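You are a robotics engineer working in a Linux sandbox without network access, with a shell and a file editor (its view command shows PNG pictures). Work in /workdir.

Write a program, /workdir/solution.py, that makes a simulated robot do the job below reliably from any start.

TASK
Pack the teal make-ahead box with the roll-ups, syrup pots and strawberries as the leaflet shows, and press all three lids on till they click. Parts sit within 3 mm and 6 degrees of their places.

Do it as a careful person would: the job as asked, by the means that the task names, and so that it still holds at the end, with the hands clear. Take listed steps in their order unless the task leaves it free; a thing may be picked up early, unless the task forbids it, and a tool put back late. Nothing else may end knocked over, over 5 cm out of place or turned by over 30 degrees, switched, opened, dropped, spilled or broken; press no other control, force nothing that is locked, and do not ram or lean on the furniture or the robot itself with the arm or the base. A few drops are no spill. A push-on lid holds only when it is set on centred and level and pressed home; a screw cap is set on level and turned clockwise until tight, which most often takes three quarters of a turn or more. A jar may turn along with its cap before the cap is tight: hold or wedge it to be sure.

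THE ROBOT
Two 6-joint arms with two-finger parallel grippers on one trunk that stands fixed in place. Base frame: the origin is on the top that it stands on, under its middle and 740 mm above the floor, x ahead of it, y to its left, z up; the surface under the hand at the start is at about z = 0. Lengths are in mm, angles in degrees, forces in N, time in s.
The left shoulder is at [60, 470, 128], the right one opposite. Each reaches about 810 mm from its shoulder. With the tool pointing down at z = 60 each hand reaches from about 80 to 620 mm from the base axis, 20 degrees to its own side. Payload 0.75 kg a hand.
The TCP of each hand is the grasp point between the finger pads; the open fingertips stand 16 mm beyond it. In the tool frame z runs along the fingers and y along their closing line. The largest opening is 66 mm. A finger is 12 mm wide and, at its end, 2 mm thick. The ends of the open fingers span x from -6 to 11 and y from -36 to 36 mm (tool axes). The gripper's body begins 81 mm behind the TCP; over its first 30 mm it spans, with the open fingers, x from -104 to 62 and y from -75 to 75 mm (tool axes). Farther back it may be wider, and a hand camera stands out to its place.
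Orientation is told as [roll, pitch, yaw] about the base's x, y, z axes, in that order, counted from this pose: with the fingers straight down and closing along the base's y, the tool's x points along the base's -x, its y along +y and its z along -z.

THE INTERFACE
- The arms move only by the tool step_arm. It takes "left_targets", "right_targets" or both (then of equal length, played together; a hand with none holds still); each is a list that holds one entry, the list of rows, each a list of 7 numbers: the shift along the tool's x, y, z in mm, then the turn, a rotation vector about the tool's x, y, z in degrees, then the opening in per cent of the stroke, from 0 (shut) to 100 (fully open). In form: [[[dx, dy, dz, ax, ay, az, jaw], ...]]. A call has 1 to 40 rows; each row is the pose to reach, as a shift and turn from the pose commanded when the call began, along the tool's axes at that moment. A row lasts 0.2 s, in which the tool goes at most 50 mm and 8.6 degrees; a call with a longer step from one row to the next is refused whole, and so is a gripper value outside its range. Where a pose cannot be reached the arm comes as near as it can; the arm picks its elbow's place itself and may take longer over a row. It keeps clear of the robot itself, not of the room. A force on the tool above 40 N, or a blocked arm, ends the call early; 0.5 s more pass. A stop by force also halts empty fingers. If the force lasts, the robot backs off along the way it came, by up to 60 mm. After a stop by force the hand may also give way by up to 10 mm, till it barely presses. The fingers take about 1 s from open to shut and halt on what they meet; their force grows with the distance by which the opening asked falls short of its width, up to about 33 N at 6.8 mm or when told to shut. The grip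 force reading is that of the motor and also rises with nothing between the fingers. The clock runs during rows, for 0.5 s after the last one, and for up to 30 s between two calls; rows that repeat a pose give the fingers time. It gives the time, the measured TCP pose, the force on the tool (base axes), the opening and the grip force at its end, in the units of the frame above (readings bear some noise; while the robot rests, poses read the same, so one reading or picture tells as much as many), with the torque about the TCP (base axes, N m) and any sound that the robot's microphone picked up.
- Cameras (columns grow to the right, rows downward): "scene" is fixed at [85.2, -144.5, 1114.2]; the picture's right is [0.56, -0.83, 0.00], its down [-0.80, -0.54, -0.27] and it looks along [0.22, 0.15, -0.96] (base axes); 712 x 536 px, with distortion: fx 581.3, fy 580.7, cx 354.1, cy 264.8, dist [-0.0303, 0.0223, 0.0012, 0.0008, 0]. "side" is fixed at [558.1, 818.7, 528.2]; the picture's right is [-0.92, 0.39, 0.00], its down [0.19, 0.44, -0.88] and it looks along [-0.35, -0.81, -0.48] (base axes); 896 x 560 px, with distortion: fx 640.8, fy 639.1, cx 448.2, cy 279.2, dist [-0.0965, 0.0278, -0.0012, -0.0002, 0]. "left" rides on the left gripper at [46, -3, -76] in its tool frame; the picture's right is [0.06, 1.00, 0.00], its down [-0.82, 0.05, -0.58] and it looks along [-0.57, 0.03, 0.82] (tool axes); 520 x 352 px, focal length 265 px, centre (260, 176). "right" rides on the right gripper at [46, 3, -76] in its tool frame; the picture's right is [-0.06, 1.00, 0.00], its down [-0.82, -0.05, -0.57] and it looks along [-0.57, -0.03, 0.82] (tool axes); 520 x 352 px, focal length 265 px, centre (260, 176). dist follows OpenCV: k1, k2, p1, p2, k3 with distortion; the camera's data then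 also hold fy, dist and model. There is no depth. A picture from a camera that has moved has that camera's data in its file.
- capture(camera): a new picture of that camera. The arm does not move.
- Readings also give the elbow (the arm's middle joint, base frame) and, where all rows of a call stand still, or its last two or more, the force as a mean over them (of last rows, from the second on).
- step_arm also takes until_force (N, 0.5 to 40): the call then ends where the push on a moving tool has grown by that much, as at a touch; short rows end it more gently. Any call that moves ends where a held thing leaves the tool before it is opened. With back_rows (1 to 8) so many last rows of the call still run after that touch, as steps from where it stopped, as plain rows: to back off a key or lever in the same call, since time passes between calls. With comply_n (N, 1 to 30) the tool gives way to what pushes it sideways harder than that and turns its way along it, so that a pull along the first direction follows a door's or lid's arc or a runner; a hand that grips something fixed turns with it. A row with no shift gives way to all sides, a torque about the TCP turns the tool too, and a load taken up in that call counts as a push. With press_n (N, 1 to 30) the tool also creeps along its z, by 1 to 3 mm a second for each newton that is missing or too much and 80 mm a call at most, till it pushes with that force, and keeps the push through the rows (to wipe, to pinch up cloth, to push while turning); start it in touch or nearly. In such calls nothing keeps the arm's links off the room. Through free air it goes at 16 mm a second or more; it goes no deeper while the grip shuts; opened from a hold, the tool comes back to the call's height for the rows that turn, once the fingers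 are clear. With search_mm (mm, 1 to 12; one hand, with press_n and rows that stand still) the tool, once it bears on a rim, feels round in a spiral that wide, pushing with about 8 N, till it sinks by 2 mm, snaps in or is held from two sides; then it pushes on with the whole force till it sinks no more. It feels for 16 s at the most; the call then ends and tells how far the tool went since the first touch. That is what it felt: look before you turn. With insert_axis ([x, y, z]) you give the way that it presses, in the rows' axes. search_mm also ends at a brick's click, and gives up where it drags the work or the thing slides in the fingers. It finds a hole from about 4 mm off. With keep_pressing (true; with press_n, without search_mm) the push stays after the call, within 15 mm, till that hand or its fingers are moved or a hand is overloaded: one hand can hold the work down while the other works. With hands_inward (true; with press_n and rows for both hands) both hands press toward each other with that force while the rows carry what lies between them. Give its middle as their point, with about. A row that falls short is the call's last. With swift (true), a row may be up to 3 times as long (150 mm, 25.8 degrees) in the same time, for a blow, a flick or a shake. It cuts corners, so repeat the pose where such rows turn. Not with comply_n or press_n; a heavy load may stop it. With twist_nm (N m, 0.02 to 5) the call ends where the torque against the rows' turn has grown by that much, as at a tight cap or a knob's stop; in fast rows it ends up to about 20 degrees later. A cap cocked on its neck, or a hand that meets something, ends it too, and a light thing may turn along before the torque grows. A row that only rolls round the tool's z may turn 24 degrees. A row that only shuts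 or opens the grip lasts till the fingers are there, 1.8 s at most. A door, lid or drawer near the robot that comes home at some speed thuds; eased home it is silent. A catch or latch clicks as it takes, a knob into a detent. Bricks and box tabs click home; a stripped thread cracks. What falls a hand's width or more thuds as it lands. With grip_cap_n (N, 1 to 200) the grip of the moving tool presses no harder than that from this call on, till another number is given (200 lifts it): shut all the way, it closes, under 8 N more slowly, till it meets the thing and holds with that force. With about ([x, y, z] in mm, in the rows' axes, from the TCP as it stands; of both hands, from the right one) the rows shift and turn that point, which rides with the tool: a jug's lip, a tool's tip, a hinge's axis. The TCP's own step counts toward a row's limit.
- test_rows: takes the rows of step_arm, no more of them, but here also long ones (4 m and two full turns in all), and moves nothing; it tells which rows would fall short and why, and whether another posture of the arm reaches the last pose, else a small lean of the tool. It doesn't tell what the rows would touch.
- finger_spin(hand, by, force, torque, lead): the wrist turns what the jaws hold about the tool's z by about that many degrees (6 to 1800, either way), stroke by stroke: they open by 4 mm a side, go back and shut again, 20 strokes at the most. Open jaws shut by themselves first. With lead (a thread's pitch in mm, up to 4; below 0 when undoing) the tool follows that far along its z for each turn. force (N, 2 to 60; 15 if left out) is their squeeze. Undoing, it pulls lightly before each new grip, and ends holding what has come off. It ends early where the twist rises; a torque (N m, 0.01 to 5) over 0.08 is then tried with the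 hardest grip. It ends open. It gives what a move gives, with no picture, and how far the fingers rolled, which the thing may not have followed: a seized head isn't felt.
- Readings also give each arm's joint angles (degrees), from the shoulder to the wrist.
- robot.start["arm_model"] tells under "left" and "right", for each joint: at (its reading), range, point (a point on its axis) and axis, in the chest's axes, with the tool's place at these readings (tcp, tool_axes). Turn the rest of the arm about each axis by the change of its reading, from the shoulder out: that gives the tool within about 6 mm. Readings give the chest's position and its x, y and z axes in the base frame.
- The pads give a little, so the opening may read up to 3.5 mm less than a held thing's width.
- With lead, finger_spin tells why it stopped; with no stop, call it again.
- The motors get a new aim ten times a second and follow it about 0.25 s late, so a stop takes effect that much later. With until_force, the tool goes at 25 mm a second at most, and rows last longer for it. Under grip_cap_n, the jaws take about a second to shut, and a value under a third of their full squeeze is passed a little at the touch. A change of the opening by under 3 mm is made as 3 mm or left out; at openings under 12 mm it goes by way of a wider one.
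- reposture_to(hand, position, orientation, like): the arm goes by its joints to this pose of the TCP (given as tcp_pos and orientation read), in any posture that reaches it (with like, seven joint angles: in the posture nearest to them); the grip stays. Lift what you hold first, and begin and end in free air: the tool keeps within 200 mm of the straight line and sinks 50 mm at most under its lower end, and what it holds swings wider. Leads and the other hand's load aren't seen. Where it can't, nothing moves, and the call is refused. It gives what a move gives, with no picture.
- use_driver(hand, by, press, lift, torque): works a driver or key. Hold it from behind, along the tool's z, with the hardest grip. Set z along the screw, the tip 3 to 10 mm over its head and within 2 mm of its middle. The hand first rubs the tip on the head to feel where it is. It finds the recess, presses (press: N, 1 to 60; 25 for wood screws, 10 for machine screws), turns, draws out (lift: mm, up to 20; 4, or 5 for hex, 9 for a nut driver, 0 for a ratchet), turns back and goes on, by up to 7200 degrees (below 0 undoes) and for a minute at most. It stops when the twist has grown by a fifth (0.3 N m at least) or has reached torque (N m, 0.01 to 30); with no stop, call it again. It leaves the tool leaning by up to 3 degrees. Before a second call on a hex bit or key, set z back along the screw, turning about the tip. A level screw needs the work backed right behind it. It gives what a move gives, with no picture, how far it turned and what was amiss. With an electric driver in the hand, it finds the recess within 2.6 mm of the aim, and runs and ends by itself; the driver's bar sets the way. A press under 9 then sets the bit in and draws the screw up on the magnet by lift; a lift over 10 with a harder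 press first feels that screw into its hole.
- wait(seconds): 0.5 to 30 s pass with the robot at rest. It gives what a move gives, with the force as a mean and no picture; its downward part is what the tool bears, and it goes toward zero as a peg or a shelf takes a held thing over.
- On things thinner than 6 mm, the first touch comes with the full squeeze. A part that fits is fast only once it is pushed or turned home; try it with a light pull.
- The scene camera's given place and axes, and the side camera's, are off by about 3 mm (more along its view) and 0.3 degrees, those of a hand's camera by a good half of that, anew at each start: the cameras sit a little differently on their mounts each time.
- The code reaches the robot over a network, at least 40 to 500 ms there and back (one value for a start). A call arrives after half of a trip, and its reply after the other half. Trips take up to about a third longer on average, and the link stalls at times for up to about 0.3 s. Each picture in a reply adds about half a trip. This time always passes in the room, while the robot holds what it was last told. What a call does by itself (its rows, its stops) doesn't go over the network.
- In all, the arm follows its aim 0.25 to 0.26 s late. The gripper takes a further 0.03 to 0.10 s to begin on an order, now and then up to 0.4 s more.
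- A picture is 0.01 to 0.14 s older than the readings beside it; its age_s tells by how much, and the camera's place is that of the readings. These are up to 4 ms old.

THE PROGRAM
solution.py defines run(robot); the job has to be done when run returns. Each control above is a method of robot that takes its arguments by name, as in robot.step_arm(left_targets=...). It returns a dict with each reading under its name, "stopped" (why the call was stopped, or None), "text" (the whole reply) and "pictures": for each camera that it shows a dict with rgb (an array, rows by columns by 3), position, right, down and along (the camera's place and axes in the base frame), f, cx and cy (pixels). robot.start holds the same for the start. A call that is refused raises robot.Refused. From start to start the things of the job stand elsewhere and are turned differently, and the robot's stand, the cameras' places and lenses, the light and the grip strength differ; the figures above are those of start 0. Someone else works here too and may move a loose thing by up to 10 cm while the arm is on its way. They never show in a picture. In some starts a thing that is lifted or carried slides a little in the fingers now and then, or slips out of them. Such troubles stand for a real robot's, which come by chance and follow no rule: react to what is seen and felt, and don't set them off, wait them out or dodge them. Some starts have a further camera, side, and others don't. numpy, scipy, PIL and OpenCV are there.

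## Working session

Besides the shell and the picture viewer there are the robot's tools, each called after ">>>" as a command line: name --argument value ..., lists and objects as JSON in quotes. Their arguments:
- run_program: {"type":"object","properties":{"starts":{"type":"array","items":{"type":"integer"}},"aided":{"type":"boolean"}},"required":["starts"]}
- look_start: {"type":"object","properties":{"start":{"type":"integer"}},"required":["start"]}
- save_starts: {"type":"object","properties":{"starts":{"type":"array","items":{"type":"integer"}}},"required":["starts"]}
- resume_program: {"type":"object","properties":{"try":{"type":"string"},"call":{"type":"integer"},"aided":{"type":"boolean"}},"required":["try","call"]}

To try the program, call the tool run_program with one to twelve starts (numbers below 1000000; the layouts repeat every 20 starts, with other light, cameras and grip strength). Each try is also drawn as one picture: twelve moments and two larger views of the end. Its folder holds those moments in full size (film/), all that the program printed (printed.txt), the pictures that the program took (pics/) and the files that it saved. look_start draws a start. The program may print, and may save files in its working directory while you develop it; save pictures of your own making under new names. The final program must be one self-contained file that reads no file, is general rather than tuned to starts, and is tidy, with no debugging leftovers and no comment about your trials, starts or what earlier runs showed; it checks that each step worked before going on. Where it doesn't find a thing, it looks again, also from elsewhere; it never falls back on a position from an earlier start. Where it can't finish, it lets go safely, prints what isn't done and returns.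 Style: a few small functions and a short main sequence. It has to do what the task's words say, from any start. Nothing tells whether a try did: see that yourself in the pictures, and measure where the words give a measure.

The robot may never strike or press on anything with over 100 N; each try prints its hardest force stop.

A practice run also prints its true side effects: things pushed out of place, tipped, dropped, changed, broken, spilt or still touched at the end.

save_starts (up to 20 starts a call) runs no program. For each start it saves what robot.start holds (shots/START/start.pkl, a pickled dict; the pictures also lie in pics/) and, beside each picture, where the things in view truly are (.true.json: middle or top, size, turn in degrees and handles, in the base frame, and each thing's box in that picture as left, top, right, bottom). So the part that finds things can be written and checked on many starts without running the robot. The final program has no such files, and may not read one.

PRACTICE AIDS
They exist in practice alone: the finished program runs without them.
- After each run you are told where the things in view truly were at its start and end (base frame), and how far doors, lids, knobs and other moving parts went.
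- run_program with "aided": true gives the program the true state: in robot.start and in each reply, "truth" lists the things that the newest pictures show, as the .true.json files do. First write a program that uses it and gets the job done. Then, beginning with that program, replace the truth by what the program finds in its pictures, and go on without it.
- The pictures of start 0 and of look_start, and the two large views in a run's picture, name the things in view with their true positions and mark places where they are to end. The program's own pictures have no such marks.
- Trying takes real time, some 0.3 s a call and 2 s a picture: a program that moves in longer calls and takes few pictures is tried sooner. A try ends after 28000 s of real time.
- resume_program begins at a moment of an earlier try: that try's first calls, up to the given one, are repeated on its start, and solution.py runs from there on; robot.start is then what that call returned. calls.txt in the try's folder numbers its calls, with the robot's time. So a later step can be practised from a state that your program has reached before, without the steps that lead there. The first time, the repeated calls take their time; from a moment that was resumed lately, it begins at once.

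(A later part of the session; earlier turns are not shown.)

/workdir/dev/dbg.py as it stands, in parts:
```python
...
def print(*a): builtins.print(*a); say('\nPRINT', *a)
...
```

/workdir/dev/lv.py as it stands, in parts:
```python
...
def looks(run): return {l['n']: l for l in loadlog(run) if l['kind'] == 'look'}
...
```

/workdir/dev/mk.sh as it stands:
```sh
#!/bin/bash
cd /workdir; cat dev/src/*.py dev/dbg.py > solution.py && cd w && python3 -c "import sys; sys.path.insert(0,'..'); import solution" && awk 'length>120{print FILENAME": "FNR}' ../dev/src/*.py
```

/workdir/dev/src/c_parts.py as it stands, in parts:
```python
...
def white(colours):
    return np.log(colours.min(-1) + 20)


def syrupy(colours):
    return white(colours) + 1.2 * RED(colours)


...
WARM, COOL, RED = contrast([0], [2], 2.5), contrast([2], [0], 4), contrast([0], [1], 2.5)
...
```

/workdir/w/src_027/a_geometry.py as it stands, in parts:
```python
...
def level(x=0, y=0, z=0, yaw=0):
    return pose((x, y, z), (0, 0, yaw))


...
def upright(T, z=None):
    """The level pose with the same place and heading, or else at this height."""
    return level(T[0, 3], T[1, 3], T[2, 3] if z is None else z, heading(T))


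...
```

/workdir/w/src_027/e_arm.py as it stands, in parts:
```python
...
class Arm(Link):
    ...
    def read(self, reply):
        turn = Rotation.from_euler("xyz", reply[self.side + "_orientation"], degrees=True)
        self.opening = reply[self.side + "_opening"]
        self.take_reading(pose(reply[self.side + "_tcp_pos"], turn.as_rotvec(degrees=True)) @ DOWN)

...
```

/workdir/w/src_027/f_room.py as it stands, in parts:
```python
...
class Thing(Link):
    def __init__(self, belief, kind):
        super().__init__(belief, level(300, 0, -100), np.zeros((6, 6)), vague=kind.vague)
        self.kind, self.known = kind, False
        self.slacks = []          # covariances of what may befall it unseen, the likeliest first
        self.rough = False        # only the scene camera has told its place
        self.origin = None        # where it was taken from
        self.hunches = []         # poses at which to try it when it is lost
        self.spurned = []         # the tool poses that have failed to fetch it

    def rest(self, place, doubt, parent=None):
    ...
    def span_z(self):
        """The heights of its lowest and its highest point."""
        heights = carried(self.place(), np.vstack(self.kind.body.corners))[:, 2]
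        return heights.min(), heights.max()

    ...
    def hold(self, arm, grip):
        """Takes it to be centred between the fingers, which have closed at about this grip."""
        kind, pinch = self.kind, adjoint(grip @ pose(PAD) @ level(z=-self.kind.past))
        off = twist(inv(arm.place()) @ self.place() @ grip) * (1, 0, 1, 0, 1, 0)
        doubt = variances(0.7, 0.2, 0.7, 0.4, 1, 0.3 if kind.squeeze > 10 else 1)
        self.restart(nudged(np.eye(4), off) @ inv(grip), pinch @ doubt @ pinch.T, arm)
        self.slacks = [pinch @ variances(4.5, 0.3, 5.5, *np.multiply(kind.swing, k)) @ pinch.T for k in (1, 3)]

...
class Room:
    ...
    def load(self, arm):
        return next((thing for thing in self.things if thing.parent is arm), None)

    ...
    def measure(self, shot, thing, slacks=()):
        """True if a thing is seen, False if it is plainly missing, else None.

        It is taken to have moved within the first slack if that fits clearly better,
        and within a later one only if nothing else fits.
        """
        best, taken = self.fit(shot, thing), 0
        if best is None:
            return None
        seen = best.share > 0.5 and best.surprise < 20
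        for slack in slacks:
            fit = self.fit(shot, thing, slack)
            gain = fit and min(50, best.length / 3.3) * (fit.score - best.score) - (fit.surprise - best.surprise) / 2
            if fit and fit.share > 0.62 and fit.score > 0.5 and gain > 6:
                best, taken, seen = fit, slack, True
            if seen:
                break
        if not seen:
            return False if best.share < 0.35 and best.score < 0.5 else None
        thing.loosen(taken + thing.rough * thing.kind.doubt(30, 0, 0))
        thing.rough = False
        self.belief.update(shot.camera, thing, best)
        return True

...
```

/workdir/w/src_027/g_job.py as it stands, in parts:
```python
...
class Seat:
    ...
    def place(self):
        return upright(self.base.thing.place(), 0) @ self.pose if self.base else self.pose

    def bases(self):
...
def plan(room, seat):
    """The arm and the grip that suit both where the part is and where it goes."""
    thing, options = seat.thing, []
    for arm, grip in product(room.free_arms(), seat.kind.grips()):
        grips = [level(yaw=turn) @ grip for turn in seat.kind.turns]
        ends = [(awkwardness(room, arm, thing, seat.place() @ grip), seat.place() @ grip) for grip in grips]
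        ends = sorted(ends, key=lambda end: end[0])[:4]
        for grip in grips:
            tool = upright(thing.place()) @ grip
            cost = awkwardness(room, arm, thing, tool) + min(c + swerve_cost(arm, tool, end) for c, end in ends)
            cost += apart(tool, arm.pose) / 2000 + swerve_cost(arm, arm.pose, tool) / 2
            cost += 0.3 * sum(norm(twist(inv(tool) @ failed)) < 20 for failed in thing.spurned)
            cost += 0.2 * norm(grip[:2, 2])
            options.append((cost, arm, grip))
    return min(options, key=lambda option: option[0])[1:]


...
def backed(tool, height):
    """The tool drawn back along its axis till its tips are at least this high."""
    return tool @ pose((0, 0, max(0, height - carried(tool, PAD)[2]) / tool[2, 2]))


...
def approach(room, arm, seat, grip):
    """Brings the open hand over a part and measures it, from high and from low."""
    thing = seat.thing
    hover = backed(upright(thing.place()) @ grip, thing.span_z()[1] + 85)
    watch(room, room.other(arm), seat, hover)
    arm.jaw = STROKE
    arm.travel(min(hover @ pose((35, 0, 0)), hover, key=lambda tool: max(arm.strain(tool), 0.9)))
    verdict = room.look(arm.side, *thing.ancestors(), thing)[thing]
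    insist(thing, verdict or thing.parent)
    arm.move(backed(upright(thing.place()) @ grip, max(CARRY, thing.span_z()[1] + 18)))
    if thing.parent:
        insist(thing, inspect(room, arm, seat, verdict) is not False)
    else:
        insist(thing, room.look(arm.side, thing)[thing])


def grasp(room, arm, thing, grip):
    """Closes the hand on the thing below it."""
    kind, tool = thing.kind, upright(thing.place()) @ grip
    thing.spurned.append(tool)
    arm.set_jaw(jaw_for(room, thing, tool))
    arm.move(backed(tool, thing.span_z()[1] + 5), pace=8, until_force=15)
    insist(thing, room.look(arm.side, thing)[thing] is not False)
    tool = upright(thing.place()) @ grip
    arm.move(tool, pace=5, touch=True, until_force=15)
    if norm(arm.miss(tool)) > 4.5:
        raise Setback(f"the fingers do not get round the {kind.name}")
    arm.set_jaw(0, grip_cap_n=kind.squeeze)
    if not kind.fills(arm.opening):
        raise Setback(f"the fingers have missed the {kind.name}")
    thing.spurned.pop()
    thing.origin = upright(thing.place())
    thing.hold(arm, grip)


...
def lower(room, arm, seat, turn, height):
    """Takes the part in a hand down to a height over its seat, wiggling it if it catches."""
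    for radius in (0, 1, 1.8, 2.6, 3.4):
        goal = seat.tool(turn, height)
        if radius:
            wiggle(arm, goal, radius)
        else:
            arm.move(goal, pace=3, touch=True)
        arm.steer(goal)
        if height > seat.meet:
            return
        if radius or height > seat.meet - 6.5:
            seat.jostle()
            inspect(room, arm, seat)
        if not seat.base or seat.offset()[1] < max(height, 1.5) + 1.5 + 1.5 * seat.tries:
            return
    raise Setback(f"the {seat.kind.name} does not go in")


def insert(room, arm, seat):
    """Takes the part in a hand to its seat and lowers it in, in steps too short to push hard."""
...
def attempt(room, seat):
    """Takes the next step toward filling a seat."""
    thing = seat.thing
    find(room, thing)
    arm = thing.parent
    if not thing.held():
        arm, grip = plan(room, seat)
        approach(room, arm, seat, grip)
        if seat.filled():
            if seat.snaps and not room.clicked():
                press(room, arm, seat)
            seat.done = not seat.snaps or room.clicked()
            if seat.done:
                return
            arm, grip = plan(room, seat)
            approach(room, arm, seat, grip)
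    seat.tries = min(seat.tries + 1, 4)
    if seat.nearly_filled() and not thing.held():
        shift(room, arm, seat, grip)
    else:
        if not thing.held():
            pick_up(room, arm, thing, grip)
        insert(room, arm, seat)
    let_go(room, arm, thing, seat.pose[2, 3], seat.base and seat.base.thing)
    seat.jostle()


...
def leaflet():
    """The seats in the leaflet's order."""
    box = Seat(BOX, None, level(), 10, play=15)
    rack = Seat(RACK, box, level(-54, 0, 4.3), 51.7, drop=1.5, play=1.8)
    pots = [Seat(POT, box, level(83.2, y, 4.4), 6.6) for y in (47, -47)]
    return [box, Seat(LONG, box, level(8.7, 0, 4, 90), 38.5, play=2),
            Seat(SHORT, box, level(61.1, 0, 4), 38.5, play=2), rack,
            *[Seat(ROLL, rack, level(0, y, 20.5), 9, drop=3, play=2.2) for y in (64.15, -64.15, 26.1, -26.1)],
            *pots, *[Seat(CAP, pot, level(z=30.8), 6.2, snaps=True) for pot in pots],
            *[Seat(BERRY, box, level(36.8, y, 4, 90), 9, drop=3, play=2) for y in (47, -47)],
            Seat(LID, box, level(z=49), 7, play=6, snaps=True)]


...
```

View /workdir/w/s.png

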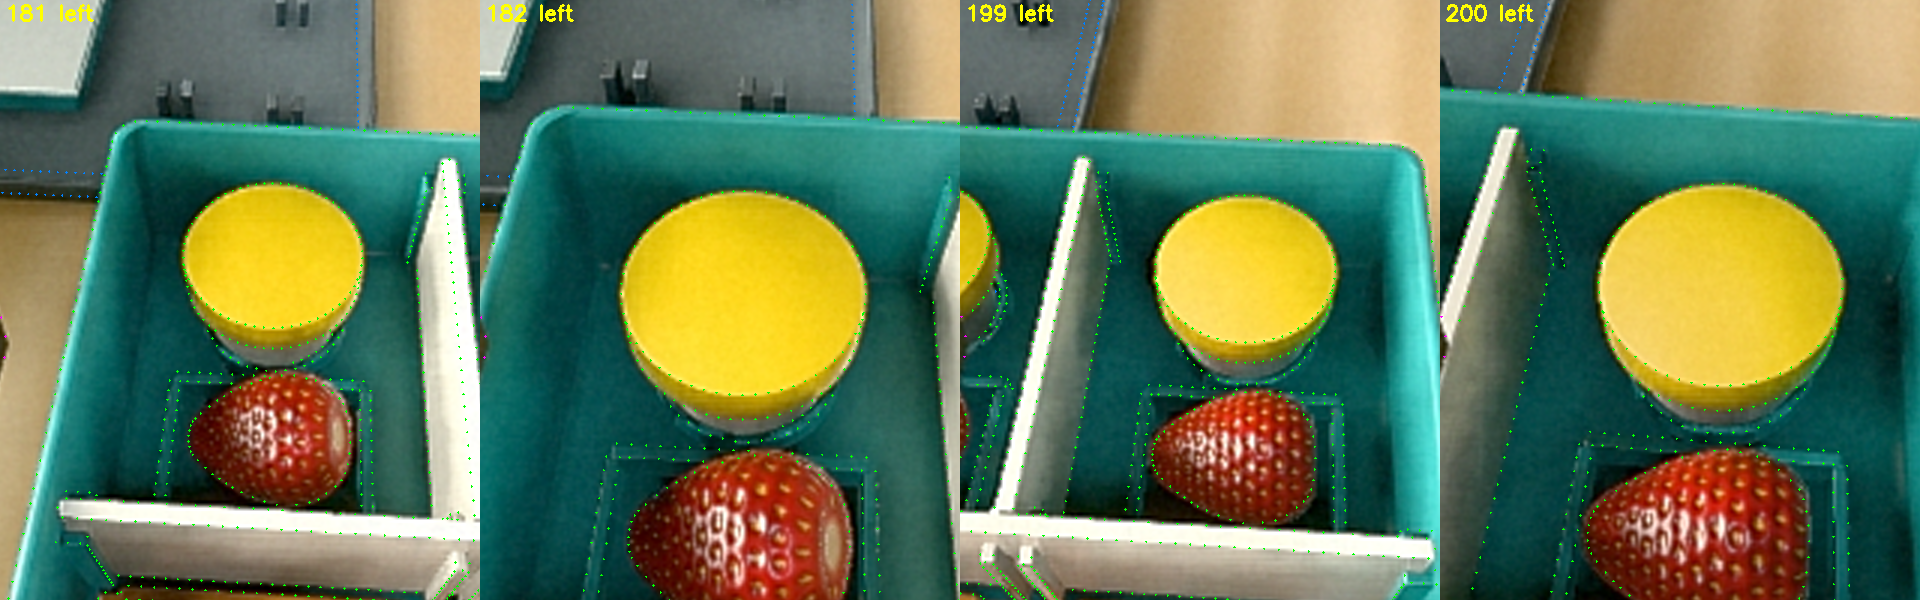

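```bash
cd /workdir && python3 - <<'EOF'
import sys; sys.argv=['x']; exec(open('/workdir/dev/lv.py').read().split("if __name__")[0])
import json
for run in ['027_start29','027_start47']:
    last=None
    for n,l in looks(run).items():
        s=[(t['tilt']) for t in l['truth'] or [] if t['name']=='french toast roll-up']
        if len(s)==4 and s!=last: print(n,s,end='; '); last=s
    print()
print([t for t in json.load(open(glob.glob('/workdir/shots/0/*/*scene*.true.json')[0] if glob.glob('/workdir/shots/0/*/*scene*.true.json') else glob.glob('/workdir/shots/0/*.true.json')[0])).get('things') if t['name'] in('french toast roll-up','garnish strawberry')][::3])
EOF
ls runs/027_start34 runs/027_start34/film
```

```text
1 [6, 6, 6, 6]; 64 [6, 6, 6, 7]; 71 [6, 6, 6, 13]; 77 [6, 6, 5, 13]; 84 [6, 6, 12, 13]; 93 [6, 7, 12, 13]; 97 [6, 13, 12, 13]; 103 [9, 13, 12, 13]; 110 [13, 13, 12, 13]; 121 [13, 13, 13, 13]; 
1 [6, 6, 6, 6]; 71 [6, 6, 6, 7]; 73 [6, 6, 6, 13]; 85 [6, 6, 7, 13]; 92 [6, 6, 12, 13]; 98 [6, 3, 12, 13]; 105 [6, 13, 13, 13]; 111 [7, 13, 13, 13]; 116 [6, 13, 13, 13]; 118 [13, 13, 13, 13]; 
[{'name': 'french toast roll-up', 'centre': [484.0, 225.0, 22.0], 'size': [95.0, 25.0, 26.0], 'yaw': -90.0, 'tilt': 6, 'foot_top_z': [8.0, 36.0], 'box': [293, 142, 336, 176]}, {'name': 'french toast roll-up', 'centre': [316.0, 225.0, 22.0], 'size': [95.0, 25.0, 26.0], 'yaw': -90.0, 'tilt': 6, 'foot_top_z': [8.0, 36.0], 'box': [244, 204, 289, 239]}]
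runs/027_start34:
calls.txt
film
film.png
log.pkl
pics
printed.txt
solution.py
trace.txt

runs/027_start34/film:
00_0s.png
01_50s.png
02_81s.png
03_127s.png
04_181s.png
05_256s.png
06_317s.png
07_439s.png
08_620s.png
09_811s.png
10_908s.png
11_1026s.png
```

View /workdir/runs/027_start34/film.png

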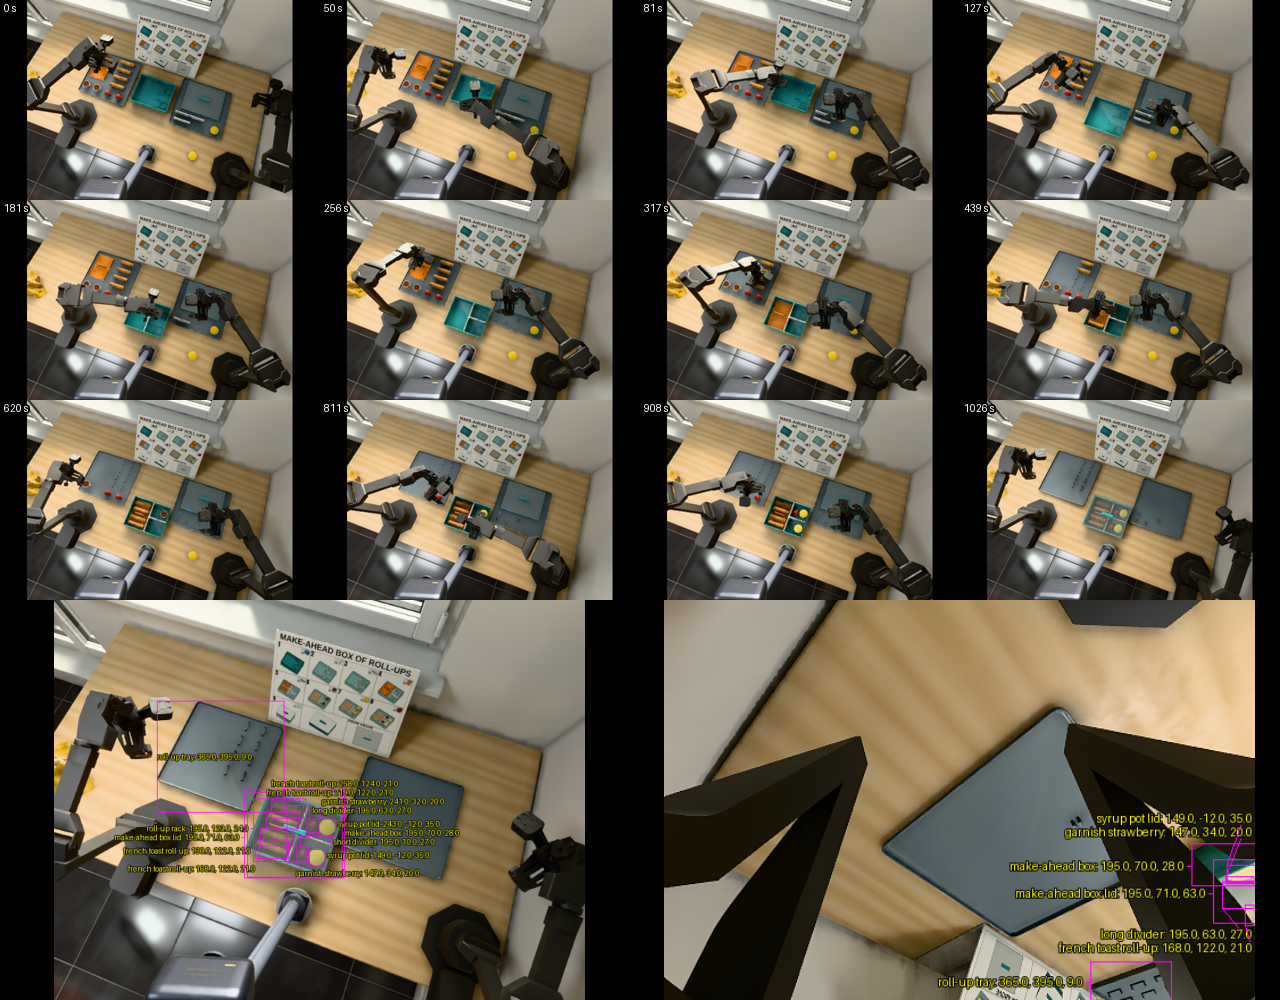

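```bash
cd /workdir && cat > w/e5.py <<'EOF'
import sys; sys.path.insert(0,'/workdir/dev'); from ed import *
sub('c_','return white(colours) + 1.2 * RED(colours)','return 1.7 * white(colours) + 2 * RED(colours)')
sub('f_','seen = best.share > 0.5 and best.surprise < 20','seen = max(best.share, best.score) > 0.5 and best.surprise < 20')
sub('f_','return False if best.share < 0.35 and best.score < 0.5 else None','return False if best.share < 0.35 and best.score < 0.5 else None')
sub('f_','''        self.spurned = []         # the tool poses that have failed to fetch it
''','''        self.tried = []           # the tool poses in which a hand has come for it in vain
''')
sub('f_','''        self.slacks = [pinch @''','''        self.tried = []
        self.slacks = [pinch @''')
sub('g_','''for failed in thing.spurned)''','''for failed in thing.tried)''')
sub('g_','''    thing.spurned.append(tool)
''','')
sub('g_','''    thing.spurned.pop()
''','')
sub('g_','''    hover = backed(upright(thing.place()) @ grip, thing.span_z()[1] + 85)
''','''    thing.tried.append(upright(thing.place()) @ grip)
    hover = backed(thing.tried[-1], thing.span_z()[1] + 85)
''')
sub('g_','''        if seat.done:
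            return
    raise Stuck''','''        if seat.done:
            seat.thing.tried = []
            return
    raise Stuck''')
sub('g_','''        return upright(self.base.thing.place(), 0) @ self.pose if self.base else self.pose
''','''        """Its pose in the room; where a loose base lies off its own place, it meets that halfway."""
        if not self.base:
            return self.pose
        base = upright(self.base.thing.place(), 0)
        off = (self.base.place() - base)[:2, 3] if self.base.drop > 0 else np.zeros(2)
        return level(*off / 2) @ base @ self.pose
''')
sub('g_','if radius or height > seat.meet - 6.5:','if radius or height > seat.meet - 6.5 or height == seat.drop > 0:')
sub('g_','drop=1.5, play=1.8)','drop=1.5, play=1.2)')
sub('g_','drop=3, play=2.2)','drop=3, play=1.8)')
EOF
python3 w/e5.py; dev/mk.sh; cp -r dev/src w/src_028; sed -n '/^def grasp/,/^def pick_up/p' dev/src/g_job.py
```

```text
def grasp(room, arm, thing, grip):
    """Closes the hand on the thing below it."""
    kind, tool = thing.kind, upright(thing.place()) @ grip
    arm.set_jaw(jaw_for(room, thing, tool))
    arm.move(backed(tool, thing.span_z()[1] + 5), pace=8, until_force=15)
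    insist(thing, room.look(arm.side, thing)[thing] is not False)
    tool = upright(thing.place()) @ grip
    arm.move(tool, pace=5, touch=True, until_force=15)
    if norm(arm.miss(tool)) > 4.5:
        raise Setback(f"the fingers do not get round the {kind.name}")
    arm.set_jaw(0, grip_cap_n=kind.squeeze)
    if not kind.fills(arm.opening):
        raise Setback(f"the fingers have missed the {kind.name}")
    thing.origin = upright(thing.place())
    thing.hold(arm, grip)


def pick_up(room, arm, thing, grip):
```

>>> run_program --starts '[38,41,43,44,45,46,48,50,51,53]' --aided true

```text
start 38: the program ran to its end; ended at 857 s after 561 calls; force stops 0; side effects: none; picture: runs/028_start38/film.png
truly, at the start (base frame, mm): make-ahead box middle [339.0, 92.0, 28.0], turned 7.0 degrees; long divider middle [162.0, -201.0, 23.0], turned -113.0 degrees; short divider middle [243.0, -125.0, 27.0], turned -90.0 degrees; roll-up rack middle [410.0, 480.0, 24.0], turned -90.0 degrees; french toast roll-up middle [484.0, 325.0, 22.0], turned -90.0 degrees; french toast roll-up middle [428.0, 325.0, 22.0], turned -90.0 degrees; french toast roll-up middle [372.0, 325.0, 22.0], turned -90.0 degrees; french toast roll-up middle [316.0, 325.0, 22.0], turned -90.0 degrees; syrup pot middle [260.0, 510.0, 21.0], turned -90.0 degrees; garnish strawberry middle [253.0, 360.0, 21.0], turned -90.0 degrees; syrup pot middle [260.0, 435.0, 21.0], turned -90.0 degrees; garnish strawberry middle [253.0, 285.0, 21.0], turned -90.0 degrees; syrup pot lid middle [245.0, -245.0, 9.0], turned -90.0 degrees; syrup pot lid middle [255.0, -325.0, 9.0], turned -90.0 degrees; make-ahead box lid middle [415.0, -215.0, 18.0], turned -90.0 degrees; roll-up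 tray middle [365.0, 395.0, 9.0], turned -90.0 degrees
truly, at the end (base frame, mm): make-ahead box middle [197.0, 76.0, 28.0], turned -88.0 degrees; long divider middle [196.0, 68.0, 27.0], turned -178.0 degrees; short divider middle [198.0, 16.0, 27.0], turned -88.0 degrees; roll-up rack middle [195.0, 129.0, 24.0], turned -88.0 degrees; french toast roll-up middle [220.0, 131.0, 21.0], turned -88.0 degrees; french toast roll-up middle [168.0, 129.0, 21.0], turned -88.0 degrees; french toast roll-up middle [258.0, 132.0, 21.0], turned -88.0 degrees; french toast roll-up middle [131.0, 127.0, 21.0], turned -87.0 degrees; syrup pot middle [153.0, -7.0, 21.0], turned -178.0 degrees; garnish strawberry middle [151.0, 39.0, 20.0], turned 0.0 degrees; syrup pot middle [246.0, -4.0, 21.0], turned -147.0 degrees; garnish strawberry middle [244.0, 41.0, 20.0], turned 1.0 degrees; syrup pot lid middle [246.0, -4.0, 35.0], turned -29.0 degrees; syrup pot lid middle [153.0, -7.0, 36.0], turned -44.0 degrees; make-ahead box lid middle [197.0, 76.0, 62.0], turned -88.0 degrees; roll-up tray middle [365.0, 395.0, 9.0], turned -90.0 degrees
The box is packed and its three lids have clicked.

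start 41: the program ran to its end; ended at 1553 s after 862 calls; force stops 0; side effects: none; picture: runs/028_start41/film.png
truly, at the start (base frame, mm): make-ahead box middle [362.0, -19.0, 28.0], turned -93.0 degrees; long divider middle [130.0, -268.0, 23.0], turned -130.0 degrees; short divider middle [243.0, -225.0, 27.0], turned -90.0 degrees; roll-up rack middle [410.0, 380.0, 24.0], turned -90.0 degrees; french toast roll-up middle [484.0, 225.0, 22.0], turned -90.0 degrees; french toast roll-up middle [428.0, 225.0, 22.0], turned -90.0 degrees; french toast roll-up middle [372.0, 225.0, 22.0], turned -90.0 degrees; french toast roll-up middle [316.0, 225.0, 22.0], turned -90.0 degrees; syrup pot middle [240.0, 425.0, 21.0], turned 82.0 degrees; garnish strawberry middle [253.0, 260.0, 21.0], turned -90.0 degrees; syrup pot middle [260.0, 335.0, 21.0], turned -90.0 degrees; garnish strawberry middle [253.0, 185.0, 21.0], turned -90.0 degrees; syrup pot lid middle [245.0, -345.0, 9.0], turned -90.0 degrees; syrup pot lid middle [261.0, -447.0, 9.0], turned 12.0 degrees; make-ahead box lid middle [415.0, -315.0, 18.0], turned -90.0 degrees; roll-up tray middle [365.0, 295.0, 9.0], turned -90.0 degrees
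truly, at the end (base frame, mm): make-ahead box middle [198.0, 33.0, 28.0], turned -86.0 degrees; long divider middle [199.0, 25.0, 27.0], turned 4.0 degrees; short divider middle [203.0, -27.0, 27.0], turned -86.0 degrees; roll-up rack middle [195.0, 87.0, 24.0], turned 94.0 degrees; french toast roll-up middle [221.0, 88.0, 21.0], turned 94.0 degrees; french toast roll-up middle [131.0, 81.0, 21.0], turned 94.0 degrees; french toast roll-up middle [258.0, 91.0, 21.0], turned -86.0 degrees; french toast roll-up middle [169.0, 85.0, 21.0], turned 94.0 degrees; syrup pot middle [158.0, -53.0, 21.0], turned -49.0 degrees; garnish strawberry middle [153.0, -6.0, 20.0], turned 3.0 degrees; syrup pot middle [252.0, -46.0, 21.0], turned 171.0 degrees; garnish strawberry middle [247.0, 0.0, 20.0], turned 4.0 degrees; syrup pot lid middle [252.0, -46.0, 36.0], turned -26.0 degrees; syrup pot lid middle [158.0, -53.0, 35.0], turned 31.0 degrees; make-ahead box lid middle [198.0, 33.0, 63.0], turned -86.0 degrees; roll-up tray middle [397.0, 370.0, 9.0], turned -120.0 degrees
Setback: the long divider does not go in
Setback: the long divider does not go in
Setback: the box is not where it was
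Setback: the box is not where it was
Setback: the rack is not where it was
Setback: the roll-up is not where it was
Setback: the roll-up is not where it was
Setback: the roll-up is not where it was
Setback: the roll-up is not where it was
Setback: the syrup pot is not where it was
Setback: the syrup pot is not where it was
Setback: stopped in row 4 (right hand): the force on the tool changed by as much as was asked; the commanded pose now lies on the row's line, as far along as the tool got
Setback: stopped in row 4 (right hand): the force on the tool changed by as much as was asked; the commanded pose now lies on the row's line, as far along as the tool got
Setback: the strawberry is not where it was
Setback: the strawberry is not where it was
Setback: the box lid is not where it was
The box is packed and its three lids have clicked.

start 43: the program ran to its end; ended at 306 s after 149 calls; force stops 0; side effects: none; picture: runs/028_start43/film.png
truly, at the start (base frame, mm): make-ahead box middle [363.0, -5.0, 28.0], turned -92.0 degrees; long divider middle [283.0, -260.0, 27.0], turned -90.0 degrees; short divider middle [243.0, -225.0, 27.0], turned -90.0 degrees; roll-up rack middle [410.0, 380.0, 24.0], turned -90.0 degrees; french toast roll-up middle [484.0, 225.0, 22.0], turned -90.0 degrees; french toast roll-up middle [428.0, 225.0, 22.0], turned -90.0 degrees; french toast roll-up middle [372.0, 225.0, 22.0], turned -90.0 degrees; french toast roll-up middle [316.0, 225.0, 22.0], turned -90.0 degrees; syrup pot middle [239.0, 432.0, 21.0], turned -100.0 degrees; garnish strawberry middle [253.0, 260.0, 21.0], turned -90.0 degrees; syrup pot middle [260.0, 335.0, 21.0], turned -90.0 degrees; garnish strawberry middle [253.0,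 185.0, 21.0], turned -90.0 degrees; syrup pot lid middle [139.0, -303.0, 5.0], turned 36.0 degrees; syrup pot lid middle [255.0, -425.0, 9.0], turned -90.0 degrees; make-ahead box lid middle [415.0, -315.0, 18.0], turned -90.0 degrees; roll-up tray middle [365.0, 295.0, 9.0], turned -90.0 degrees
truly, at the end (base frame, mm): make-ahead box middle [193.0, 2.0, 28.0], turned -90.0 degrees; long divider middle [192.0, -7.0, 27.0], turned -180.0 degrees; short divider middle [243.0, -225.0, 27.0], turned -90.0 degrees; roll-up rack middle [410.0, 380.0, 24.0], turned -90.0 degrees; french toast roll-up middle [484.0, 225.0, 22.0], turned -90.0 degrees; french toast roll-up middle [428.0, 225.0, 22.0], turned -90.0 degrees; french toast roll-up middle [372.0, 225.0, 22.0], turned -90.0 degrees; french toast roll-up middle [316.0, 225.0, 22.0], turned -90.0 degrees; syrup pot middle [239.0, 432.0, 21.0], turned -100.0 degrees; garnish strawberry middle [253.0, 260.0, 21.0], turned -90.0 degrees; syrup pot middle [260.0, 335.0, 21.0], turned -90.0 degrees; garnish strawberry middle [253.0, 185.0, 21.0], turned -90.0 degrees; syrup pot lid middle [139.0, -303.0, 5.0], turned 36.0 degrees; syrup pot lid middle [255.0, -425.0, 9.0], turned -90.0 degrees; make-ahead box lid middle [415.0, -315.0, 18.0], turned -90.0 degrees; box lid tray middle [365.0, -315.0, 8.0], turned -90.0 degrees
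Setback: the right hand falls short
Setback: the right hand falls short
Setback: the right hand falls short
Setback: the right hand falls short
Setback: the right hand falls short
Setback: the right hand falls short
Setback: the right hand falls short
Setback: the right hand falls short
Setback: the right hand falls short
Setback: the right hand falls short
Stopped: the short divider could not be put in place
Not done: short divider, rack, roll-up, roll-up, roll-up, roll-up, syrup pot, syrup pot, pot lid, pot lid, strawberry, strawberry, box lid

start 44: the program ran to its end; ended at 919 s after 547 calls; force stops 0; side effects: none; picture: runs/028_start44/film.png
truly, at the start (base frame, mm): make-ahead box middle [337.0, -18.0, 28.0], turned -92.0 degrees; long divider middle [283.0, -260.0, 27.0], turned -90.0 degrees; short divider middle [243.0, -225.0, 27.0], turned -90.0 degrees; roll-up rack middle [399.0, 349.0, 25.0], turned -87.0 degrees; french toast roll-up middle [484.0, 225.0, 22.0], turned -90.0 degrees; french toast roll-up middle [428.0, 225.0, 22.0], turned -90.0 degrees; french toast roll-up middle [372.0, 225.0, 22.0], turned -90.0 degrees; french toast roll-up middle [316.0, 225.0, 22.0], turned -90.0 degrees; syrup pot middle [269.0, 432.0, 21.0], turned 171.0 degrees; garnish strawberry middle [253.0, 260.0, 21.0], turned -90.0 degrees; syrup pot middle [260.0, 335.0, 21.0], turned -90.0 degrees; garnish strawberry middle [253.0, 185.0, 21.0], turned -90.0 degrees; syrup pot lid middle [109.0, -269.0, 5.0], turned -92.0 degrees; syrup pot lid middle [255.0, -425.0, 9.0], turned -90.0 degrees; make-ahead box lid middle [415.0, -315.0, 18.0], turned -90.0 degrees; roll-up tray middle [365.0, 295.0, 9.0], turned -90.0 degrees
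truly, at the end (base frame, mm): make-ahead box middle [189.0, 4.0, 28.0], turned -90.0 degrees; long divider middle [188.0, -4.0, 27.0], turned 0.0 degrees; short divider middle [188.0, -57.0, 27.0], turned -90.0 degrees; roll-up rack middle [188.0, 59.0, 24.0], turned -90.0 degrees; french toast roll-up middle [214.0, 58.0, 21.0], turned -90.0 degrees; french toast roll-up middle [162.0, 58.0, 21.0], turned -90.0 degrees; french toast roll-up middle [252.0, 58.0, 21.0], turned -91.0 degrees; french toast roll-up middle [123.0, 58.0, 21.0], turned -90.0 degrees; syrup pot middle [142.0, -78.0, 21.0], turned 111.0 degrees; garnish strawberry middle [143.0, -32.0, 20.0], turned 0.0 degrees; syrup pot middle [235.0, -79.0, 21.0], turned -121.0 degrees; garnish strawberry middle [235.0, -32.0, 20.0], turned -2.0 degrees; syrup pot lid middle [235.0, -79.0, 36.0], turned -62.0 degrees; syrup pot lid middle [142.0, -78.0, 36.0], turned -30.0 degrees; make-ahead box lid middle [189.0, 4.0, 62.0], turned -90.0 degrees; box lid tray middle [365.0, -315.0, 8.0], turned -90.0 degrees
The box is packed and its three lids have clicked.

start 45: the program ran to its end; ended at 844 s after 555 calls; force stops 0; side effects: none; picture: runs/028_start45/film.png
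truly, at the start (base frame, mm): make-ahead box middle [294.0, -12.0, 28.0], turned -5.0 degrees; long divider middle [283.0, -260.0, 27.0], turned -90.0 degrees; short divider middle [243.0, -225.0, 27.0], turned -90.0 degrees; roll-up rack middle [410.0, 380.0, 24.0], turned -90.0 degrees; french toast roll-up middle [485.0, 254.0, 22.0], turned 108.0 degrees; french toast roll-up middle [430.0, 225.0, 22.0], turned -90.0 degrees; french toast roll-up middle [374.0, 225.0, 22.0], turned -90.0 degrees; french toast roll-up middle [318.0, 225.0, 22.0], turned -90.0 degrees; syrup pot middle [260.0, 410.0, 21.0], turned -90.0 degrees; garnish strawberry middle [253.0, 260.0, 21.0], turned -90.0 degrees; syrup pot middle [260.0, 335.0, 21.0], turned -90.0 degrees; garnish strawberry middle [253.0, 185.0, 21.0], turned -90.0 degrees; syrup pot lid middle [112.0, -308.0, 5.0], turned -100.0 degrees; syrup pot lid middle [255.0, -425.0, 9.0], turned -90.0 degrees; make-ahead box lid middle [415.0, -315.0, 18.0], turned -90.0 degrees; roll-up tray middle [365.0, 295.0, 9.0], turned -90.0 degrees
truly, at the end (base frame, mm): make-ahead box middle [198.0, -3.0, 28.0], turned -89.0 degrees; long divider middle [198.0, -11.0, 27.0], turned -179.0 degrees; short divider middle [199.0, -64.0, 27.0], turned -89.0 degrees; roll-up rack middle [198.0, 51.0, 24.0], turned -89.0 degrees; french toast roll-up middle [225.0, 50.0, 21.0], turned 91.0 degrees; french toast roll-up middle [173.0, 51.0, 21.0], turned -90.0 degrees; french toast roll-up middle [263.0, 52.0, 21.0], turned -89.0 degrees; french toast roll-up middle [135.0, 50.0, 21.0], turned -89.0 degrees; syrup pot middle [153.0, -86.0, 21.0], turned -126.0 degrees; garnish strawberry middle [153.0, -42.0, 20.0], turned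 2.0 degrees; syrup pot middle [246.0, -84.0, 21.0], turned 58.0 degrees; garnish strawberry middle [246.0, -41.0, 20.0], turned 2.0 degrees; syrup pot lid middle [246.0, -84.0, 35.0], turned -83.0 degrees; syrup pot lid middle [153.0, -86.0, 35.0], turned -30.0 degrees; make-ahead box lid middle [199.0, -3.0, 63.0], turned -89.0 degrees; box lid tray middle [365.0, -315.0, 8.0], turned -90.0 degrees
Setback: the syrup pot is not where it was
The box is packed and its three lids have clicked.

start 46: the program ran to its end; ended at 964 s after 660 calls; force stops 0; side effects: none; picture: runs/028_start46/film.png
truly, at the start (base frame, mm): make-ahead box middle [367.0, -14.0, 28.0], turned -90.0 degrees; long divider middle [113.0, -264.0, 23.0], turned -69.0 degrees; short divider middle [243.0, -225.0, 27.0], turned -90.0 degrees; roll-up rack middle [391.0, 386.0, 24.0], turned -86.0 degrees; french toast roll-up middle [475.0, 236.0, 22.0], turned -86.0 degrees; french toast roll-up middle [419.0, 232.0, 22.0], turned -86.0 degrees; french toast roll-up middle [363.0, 229.0, 22.0], turned -86.0 degrees; french toast roll-up middle [307.0, 225.0, 22.0], turned -86.0 degrees; syrup pot middle [240.0, 407.0, 21.0], turned -86.0 degrees; garnish strawberry middle [242.0, 256.0, 21.0], turned -86.0 degrees; syrup pot middle [264.0, 330.0, 21.0], turned -148.0 degrees; garnish strawberry middle [247.0, 182.0, 21.0], turned -86.0 degrees; syrup pot lid middle [245.0, -345.0, 9.0], turned -90.0 degrees; syrup pot lid middle [272.0, -441.0, 9.0], turned -143.0 degrees; make-ahead box lid middle [415.0, -315.0, 18.0], turned -90.0 degrees; roll-up tray middle [352.0, 298.0, 9.0], turned -86.0 degrees
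truly, at the end (base frame, mm): make-ahead box middle [198.0, 4.0, 28.0], turned -89.0 degrees; long divider middle [198.0, -4.0, 27.0], turned -179.0 degrees; short divider middle [199.0, -56.0, 27.0], turned -88.0 degrees; roll-up rack middle [197.0, 58.0, 24.0], turned -89.0 degrees; french toast roll-up middle [222.0, 58.0, 21.0], turned -89.0 degrees; french toast roll-up middle [170.0, 57.0, 21.0], turned -89.0 degrees; french toast roll-up middle [259.0, 60.0, 20.0], turned -88.0 degrees; french toast roll-up middle [133.0, 57.0, 21.0], turned -88.0 degrees; syrup pot middle [154.0, -79.0, 21.0], turned -145.0 degrees; garnish strawberry middle [153.0, -33.0, 20.0], turned 2.0 degrees; syrup pot middle [248.0, -77.0, 21.0], turned -175.0 degrees; garnish strawberry middle [246.0, -30.0, 20.0], turned 1.0 degrees; syrup pot lid middle [248.0, -77.0, 36.0], turned -36.0 degrees; syrup pot lid middle [154.0, -79.0, 35.0], turned -113.0 degrees; make-ahead box lid middle [198.0, 4.0, 62.0], turned -89.0 degrees; box lid tray middle [365.0, -315.0, 8.0], turned -90.0 degrees
The box is packed and its three lids have clicked.

start 48: the program ran to its end; ended at 1025 s after 619 calls; force stops 0; side effects: none; picture: runs/028_start48/film.png
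truly, at the start (base frame, mm): make-ahead box middle [363.0, -12.0, 28.0], turned -23.0 degrees; long divider middle [283.0, -260.0, 27.0], turned -90.0 degrees; short divider middle [243.0, -225.0, 27.0], turned -90.0 degrees; roll-up rack middle [410.0, 380.0, 24.0], turned -90.0 degrees; french toast roll-up middle [484.0, 225.0, 22.0], turned -90.0 degrees; french toast roll-up middle [428.0, 225.0, 22.0], turned -90.0 degrees; french toast roll-up middle [372.0, 225.0, 22.0], turned -90.0 degrees; french toast roll-up middle [316.0, 225.0, 22.0], turned -90.0 degrees; syrup pot middle [260.0, 410.0, 21.0], turned -90.0 degrees; garnish strawberry middle [253.0, 260.0, 21.0], turned -90.0 degrees; syrup pot middle [260.0, 335.0, 21.0], turned -90.0 degrees; garnish strawberry middle [253.0, 185.0, 21.0], turned -90.0 degrees; syrup pot lid middle [53.0, -272.0, 5.0], turned 47.0 degrees; syrup pot lid middle [255.0, -425.0, 9.0], turned -90.0 degrees; make-ahead box lid middle [415.0, -315.0, 18.0], turned -90.0 degrees; roll-up tray middle [365.0, 295.0, 9.0], turned -90.0 degrees
truly, at the end (base frame, mm): make-ahead box middle [194.0, 11.0, 28.0], turned -88.0 degrees; long divider middle [193.0, 4.0, 27.0], turned -178.0 degrees; short divider middle [194.0, -48.0, 27.0], turned -88.0 degrees; roll-up rack middle [193.0, 65.0, 24.0], turned -88.0 degrees; french toast roll-up middle [219.0, 66.0, 21.0], turned -89.0 degrees; french toast roll-up middle [167.0, 64.0, 21.0], turned -89.0 degrees; french toast roll-up middle [256.0, 67.0, 21.0], turned -88.0 degrees; french toast roll-up middle [129.0, 63.0, 21.0], turned -88.0 degrees; syrup pot middle [149.0, -72.0, 21.0], turned -149.0 degrees; garnish strawberry middle [149.0, -26.0, 20.0], turned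 2.0 degrees; syrup pot middle [243.0, -69.0, 21.0], turned -120.0 degrees; garnish strawberry middle [242.0, -24.0, 20.0], turned 2.0 degrees; syrup pot lid middle [243.0, -69.0, 35.0], turned 48.0 degrees; syrup pot lid middle [149.0, -72.0, 35.0], turned -29.0 degrees; make-ahead box lid middle [194.0, 11.0, 62.0], turned -88.0 degrees; box lid tray middle [365.0, -315.0, 8.0], turned -90.0 degrees
The box is packed and its three lids have clicked.

start 50: the program ran to its end; ended at 1204 s after 629 calls; force stops 0; side effects: none; picture: runs/028_start50/film.png
truly, at the start (base frame, mm): make-ahead box middle [344.0, 45.0, 28.0], turned -88.0 degrees; long divider middle [283.0, -210.0, 27.0], turned -90.0 degrees; short divider middle [243.0, -175.0, 27.0], turned -90.0 degrees; roll-up rack middle [410.0, 430.0, 24.0], turned -90.0 degrees; french toast roll-up middle [484.0, 275.0, 22.0], turned -90.0 degrees; french toast roll-up middle [428.0, 275.0, 22.0], turned -90.0 degrees; french toast roll-up middle [372.0, 275.0, 22.0], turned -90.0 degrees; french toast roll-up middle [316.0, 275.0, 22.0], turned -90.0 degrees; syrup pot middle [260.0, 460.0, 21.0], turned -90.0 degrees; garnish strawberry middle [253.0, 310.0, 21.0], turned -90.0 degrees; syrup pot middle [260.0, 385.0, 21.0], turned -90.0 degrees; garnish strawberry middle [253.0, 235.0, 21.0], turned -90.0 degrees; syrup pot lid middle [68.0, -238.0, 5.0], turned 120.0 degrees; syrup pot lid middle [249.0, -389.0, 9.0], turned 156.0 degrees; make-ahead box lid middle [415.0, -265.0, 18.0], turned -90.0 degrees; box lid tray middle [365.0, -265.0, 8.0], turned -90.0 degrees
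truly, at the end (base frame, mm): make-ahead box middle [202.0, 27.0, 28.0], turned -89.0 degrees; long divider middle [202.0, 19.0, 27.0], turned 1.0 degrees; short divider middle [202.0, -34.0, 27.0], turned -88.0 degrees; roll-up rack middle [200.0, 81.0, 24.0], turned -89.0 degrees; french toast roll-up middle [225.0, 81.0, 21.0], turned -89.0 degrees; french toast roll-up middle [173.0, 79.0, 21.0], turned -89.0 degrees; french toast roll-up middle [263.0, 82.0, 21.0], turned -89.0 degrees; french toast roll-up middle [135.0, 79.0, 21.0], turned -89.0 degrees; syrup pot middle [156.0, -56.0, 21.0], turned -164.0 degrees; garnish strawberry middle [157.0, -10.0, 20.0], turned 1.0 degrees; syrup pot middle [251.0, -54.0, 21.0], turned -135.0 degrees; garnish strawberry middle [249.0, -9.0, 20.0], turned 2.0 degrees; syrup pot lid middle [251.0, -54.0, 35.0], turned 119.0 degrees; syrup pot lid middle [156.0, -56.0, 36.0], turned -142.0 degrees; make-ahead box lid middle [202.0, 27.0, 62.0], turned -89.0 degrees; roll-up tray middle [365.0, 345.0, 9.0], turned -90.0 degrees
The box is packed and its three lids have clicked.

start 51: the program ran to its end; ended at 1205 s after 635 calls; force stops 0; side effects: none; picture: runs/028_start51/film.png
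truly, at the start (base frame, mm): make-ahead box middle [372.0, -2.0, 28.0], turned -97.0 degrees; long divider middle [283.0, -260.0, 27.0], turned -90.0 degrees; short divider middle [243.0, -225.0, 27.0], turned -90.0 degrees; roll-up rack middle [405.0, 398.0, 24.0], turned -89.0 degrees; french toast roll-up middle [481.0, 245.0, 22.0], turned -89.0 degrees; french toast roll-up middle [426.0, 244.0, 22.0], turned -89.0 degrees; french toast roll-up middle [370.0, 243.0, 22.0], turned -89.0 degrees; french toast roll-up middle [314.0, 242.0, 22.0], turned -89.0 degrees; syrup pot middle [255.0, 426.0, 21.0], turned -89.0 degrees; garnish strawberry middle [250.0, 275.0, 21.0], turned -89.0 degrees; syrup pot middle [276.0, 364.0, 21.0], turned -61.0 degrees; garnish strawberry middle [252.0, 200.0, 21.0], turned -89.0 degrees; syrup pot lid middle [59.0, -339.0, 5.0], turned 138.0 degrees; syrup pot lid middle [266.0, -430.0, 9.0], turned -121.0 degrees; make-ahead box lid middle [415.0, -315.0, 18.0], turned -90.0 degrees; roll-up tray middle [362.0, 312.0, 9.0], turned -89.0 degrees
truly, at the end (base frame, mm): make-ahead box middle [195.0, 5.0, 28.0], turned -90.0 degrees; long divider middle [195.0, -3.0, 27.0], turned 0.0 degrees; short divider middle [195.0, -54.0, 27.0], turned -90.0 degrees; roll-up rack middle [194.0, 60.0, 24.0], turned -90.0 degrees; french toast roll-up middle [220.0, 60.0, 21.0], turned -90.0 degrees; french toast roll-up middle [168.0, 61.0, 21.0], turned -90.0 degrees; french toast roll-up middle [258.0, 60.0, 21.0], turned -90.0 degrees; french toast roll-up middle [130.0, 61.0, 21.0], turned -90.0 degrees; syrup pot middle [148.0, -77.0, 21.0], turned -145.0 degrees; garnish strawberry middle [149.0, -31.0, 20.0], turned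 1.0 degrees; syrup pot middle [241.0, -77.0, 21.0], turned -106.0 degrees; garnish strawberry middle [242.0, -31.0, 20.0], turned 1.0 degrees; syrup pot lid middle [241.0, -77.0, 36.0], turned 168.0 degrees; syrup pot lid middle [148.0, -77.0, 35.0], turned -61.0 degrees; make-ahead box lid middle [195.0, 5.0, 62.0], turned -90.0 degrees; box lid tray middle [365.0, -315.0, 8.0], turned -90.0 degrees
Setback: the syrup pot is not where it was
The box is packed and its three lids have clicked.

start 53: the program ran to its end; ended at 1002 s after 575 calls; force stops 0; side effects: none; picture: runs/028_start53/film.png
truly, at the start (base frame, mm): make-ahead box middle [271.0, -3.0, 28.0], turned 164.0 degrees; long divider middle [283.0, -260.0, 27.0], turned -90.0 degrees; short divider middle [243.0, -225.0, 27.0], turned -90.0 degrees; roll-up rack middle [410.0, 380.0, 24.0], turned -90.0 degrees; french toast roll-up middle [484.0, 225.0, 22.0], turned -90.0 degrees; french toast roll-up middle [428.0, 225.0, 22.0], turned -90.0 degrees; french toast roll-up middle [372.0, 225.0, 22.0], turned -90.0 degrees; french toast roll-up middle [316.0, 225.0, 22.0], turned -90.0 degrees; syrup pot middle [260.0, 410.0, 21.0], turned -90.0 degrees; garnish strawberry middle [253.0, 260.0, 21.0], turned -90.0 degrees; syrup pot middle [260.0, 335.0, 21.0], turned -90.0 degrees; garnish strawberry middle [253.0, 185.0, 21.0], turned -90.0 degrees; syrup pot lid middle [99.0, -278.0, 5.0], turned -92.0 degrees; syrup pot lid middle [267.0, -443.0, 9.0], turned -103.0 degrees; make-ahead box lid middle [415.0, -315.0, 18.0], turned -90.0 degrees; make-ahead box leaflet middle [630.0, -10.0, 133.0], turned -90.0 degrees
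truly, at the end (base frame, mm): make-ahead box middle [194.0, 11.0, 28.0], turned -90.0 degrees; long divider middle [194.0, 3.0, 27.0], turned -180.0 degrees; short divider middle [194.0, -50.0, 27.0], turned -90.0 degrees; roll-up rack middle [191.0, 64.0, 24.0], turned -89.0 degrees; french toast roll-up middle [216.0, 65.0, 21.0], turned -89.0 degrees; french toast roll-up middle [164.0, 64.0, 21.0], turned -89.0 degrees; french toast roll-up middle [255.0, 65.0, 21.0], turned -89.0 degrees; french toast roll-up middle [126.0, 65.0, 21.0], turned -89.0 degrees; syrup pot middle [147.0, -72.0, 21.0], turned -149.0 degrees; garnish strawberry middle [148.0, -27.0, 20.0], turned 0.0 degrees; syrup pot middle [241.0, -72.0, 21.0], turned -121.0 degrees; garnish strawberry middle [240.0, -25.0, 20.0], turned 0.0 degrees; syrup pot lid middle [241.0, -72.0, 36.0], turned -62.0 degrees; syrup pot lid middle [147.0, -71.0, 36.0], turned -74.0 degrees; make-ahead box lid middle [194.0, 11.0, 63.0], turned -90.0 degrees; box lid tray middle [365.0, -315.0, 8.0], turned -90.0 degrees
The box is packed and its three lids have clicked.
```

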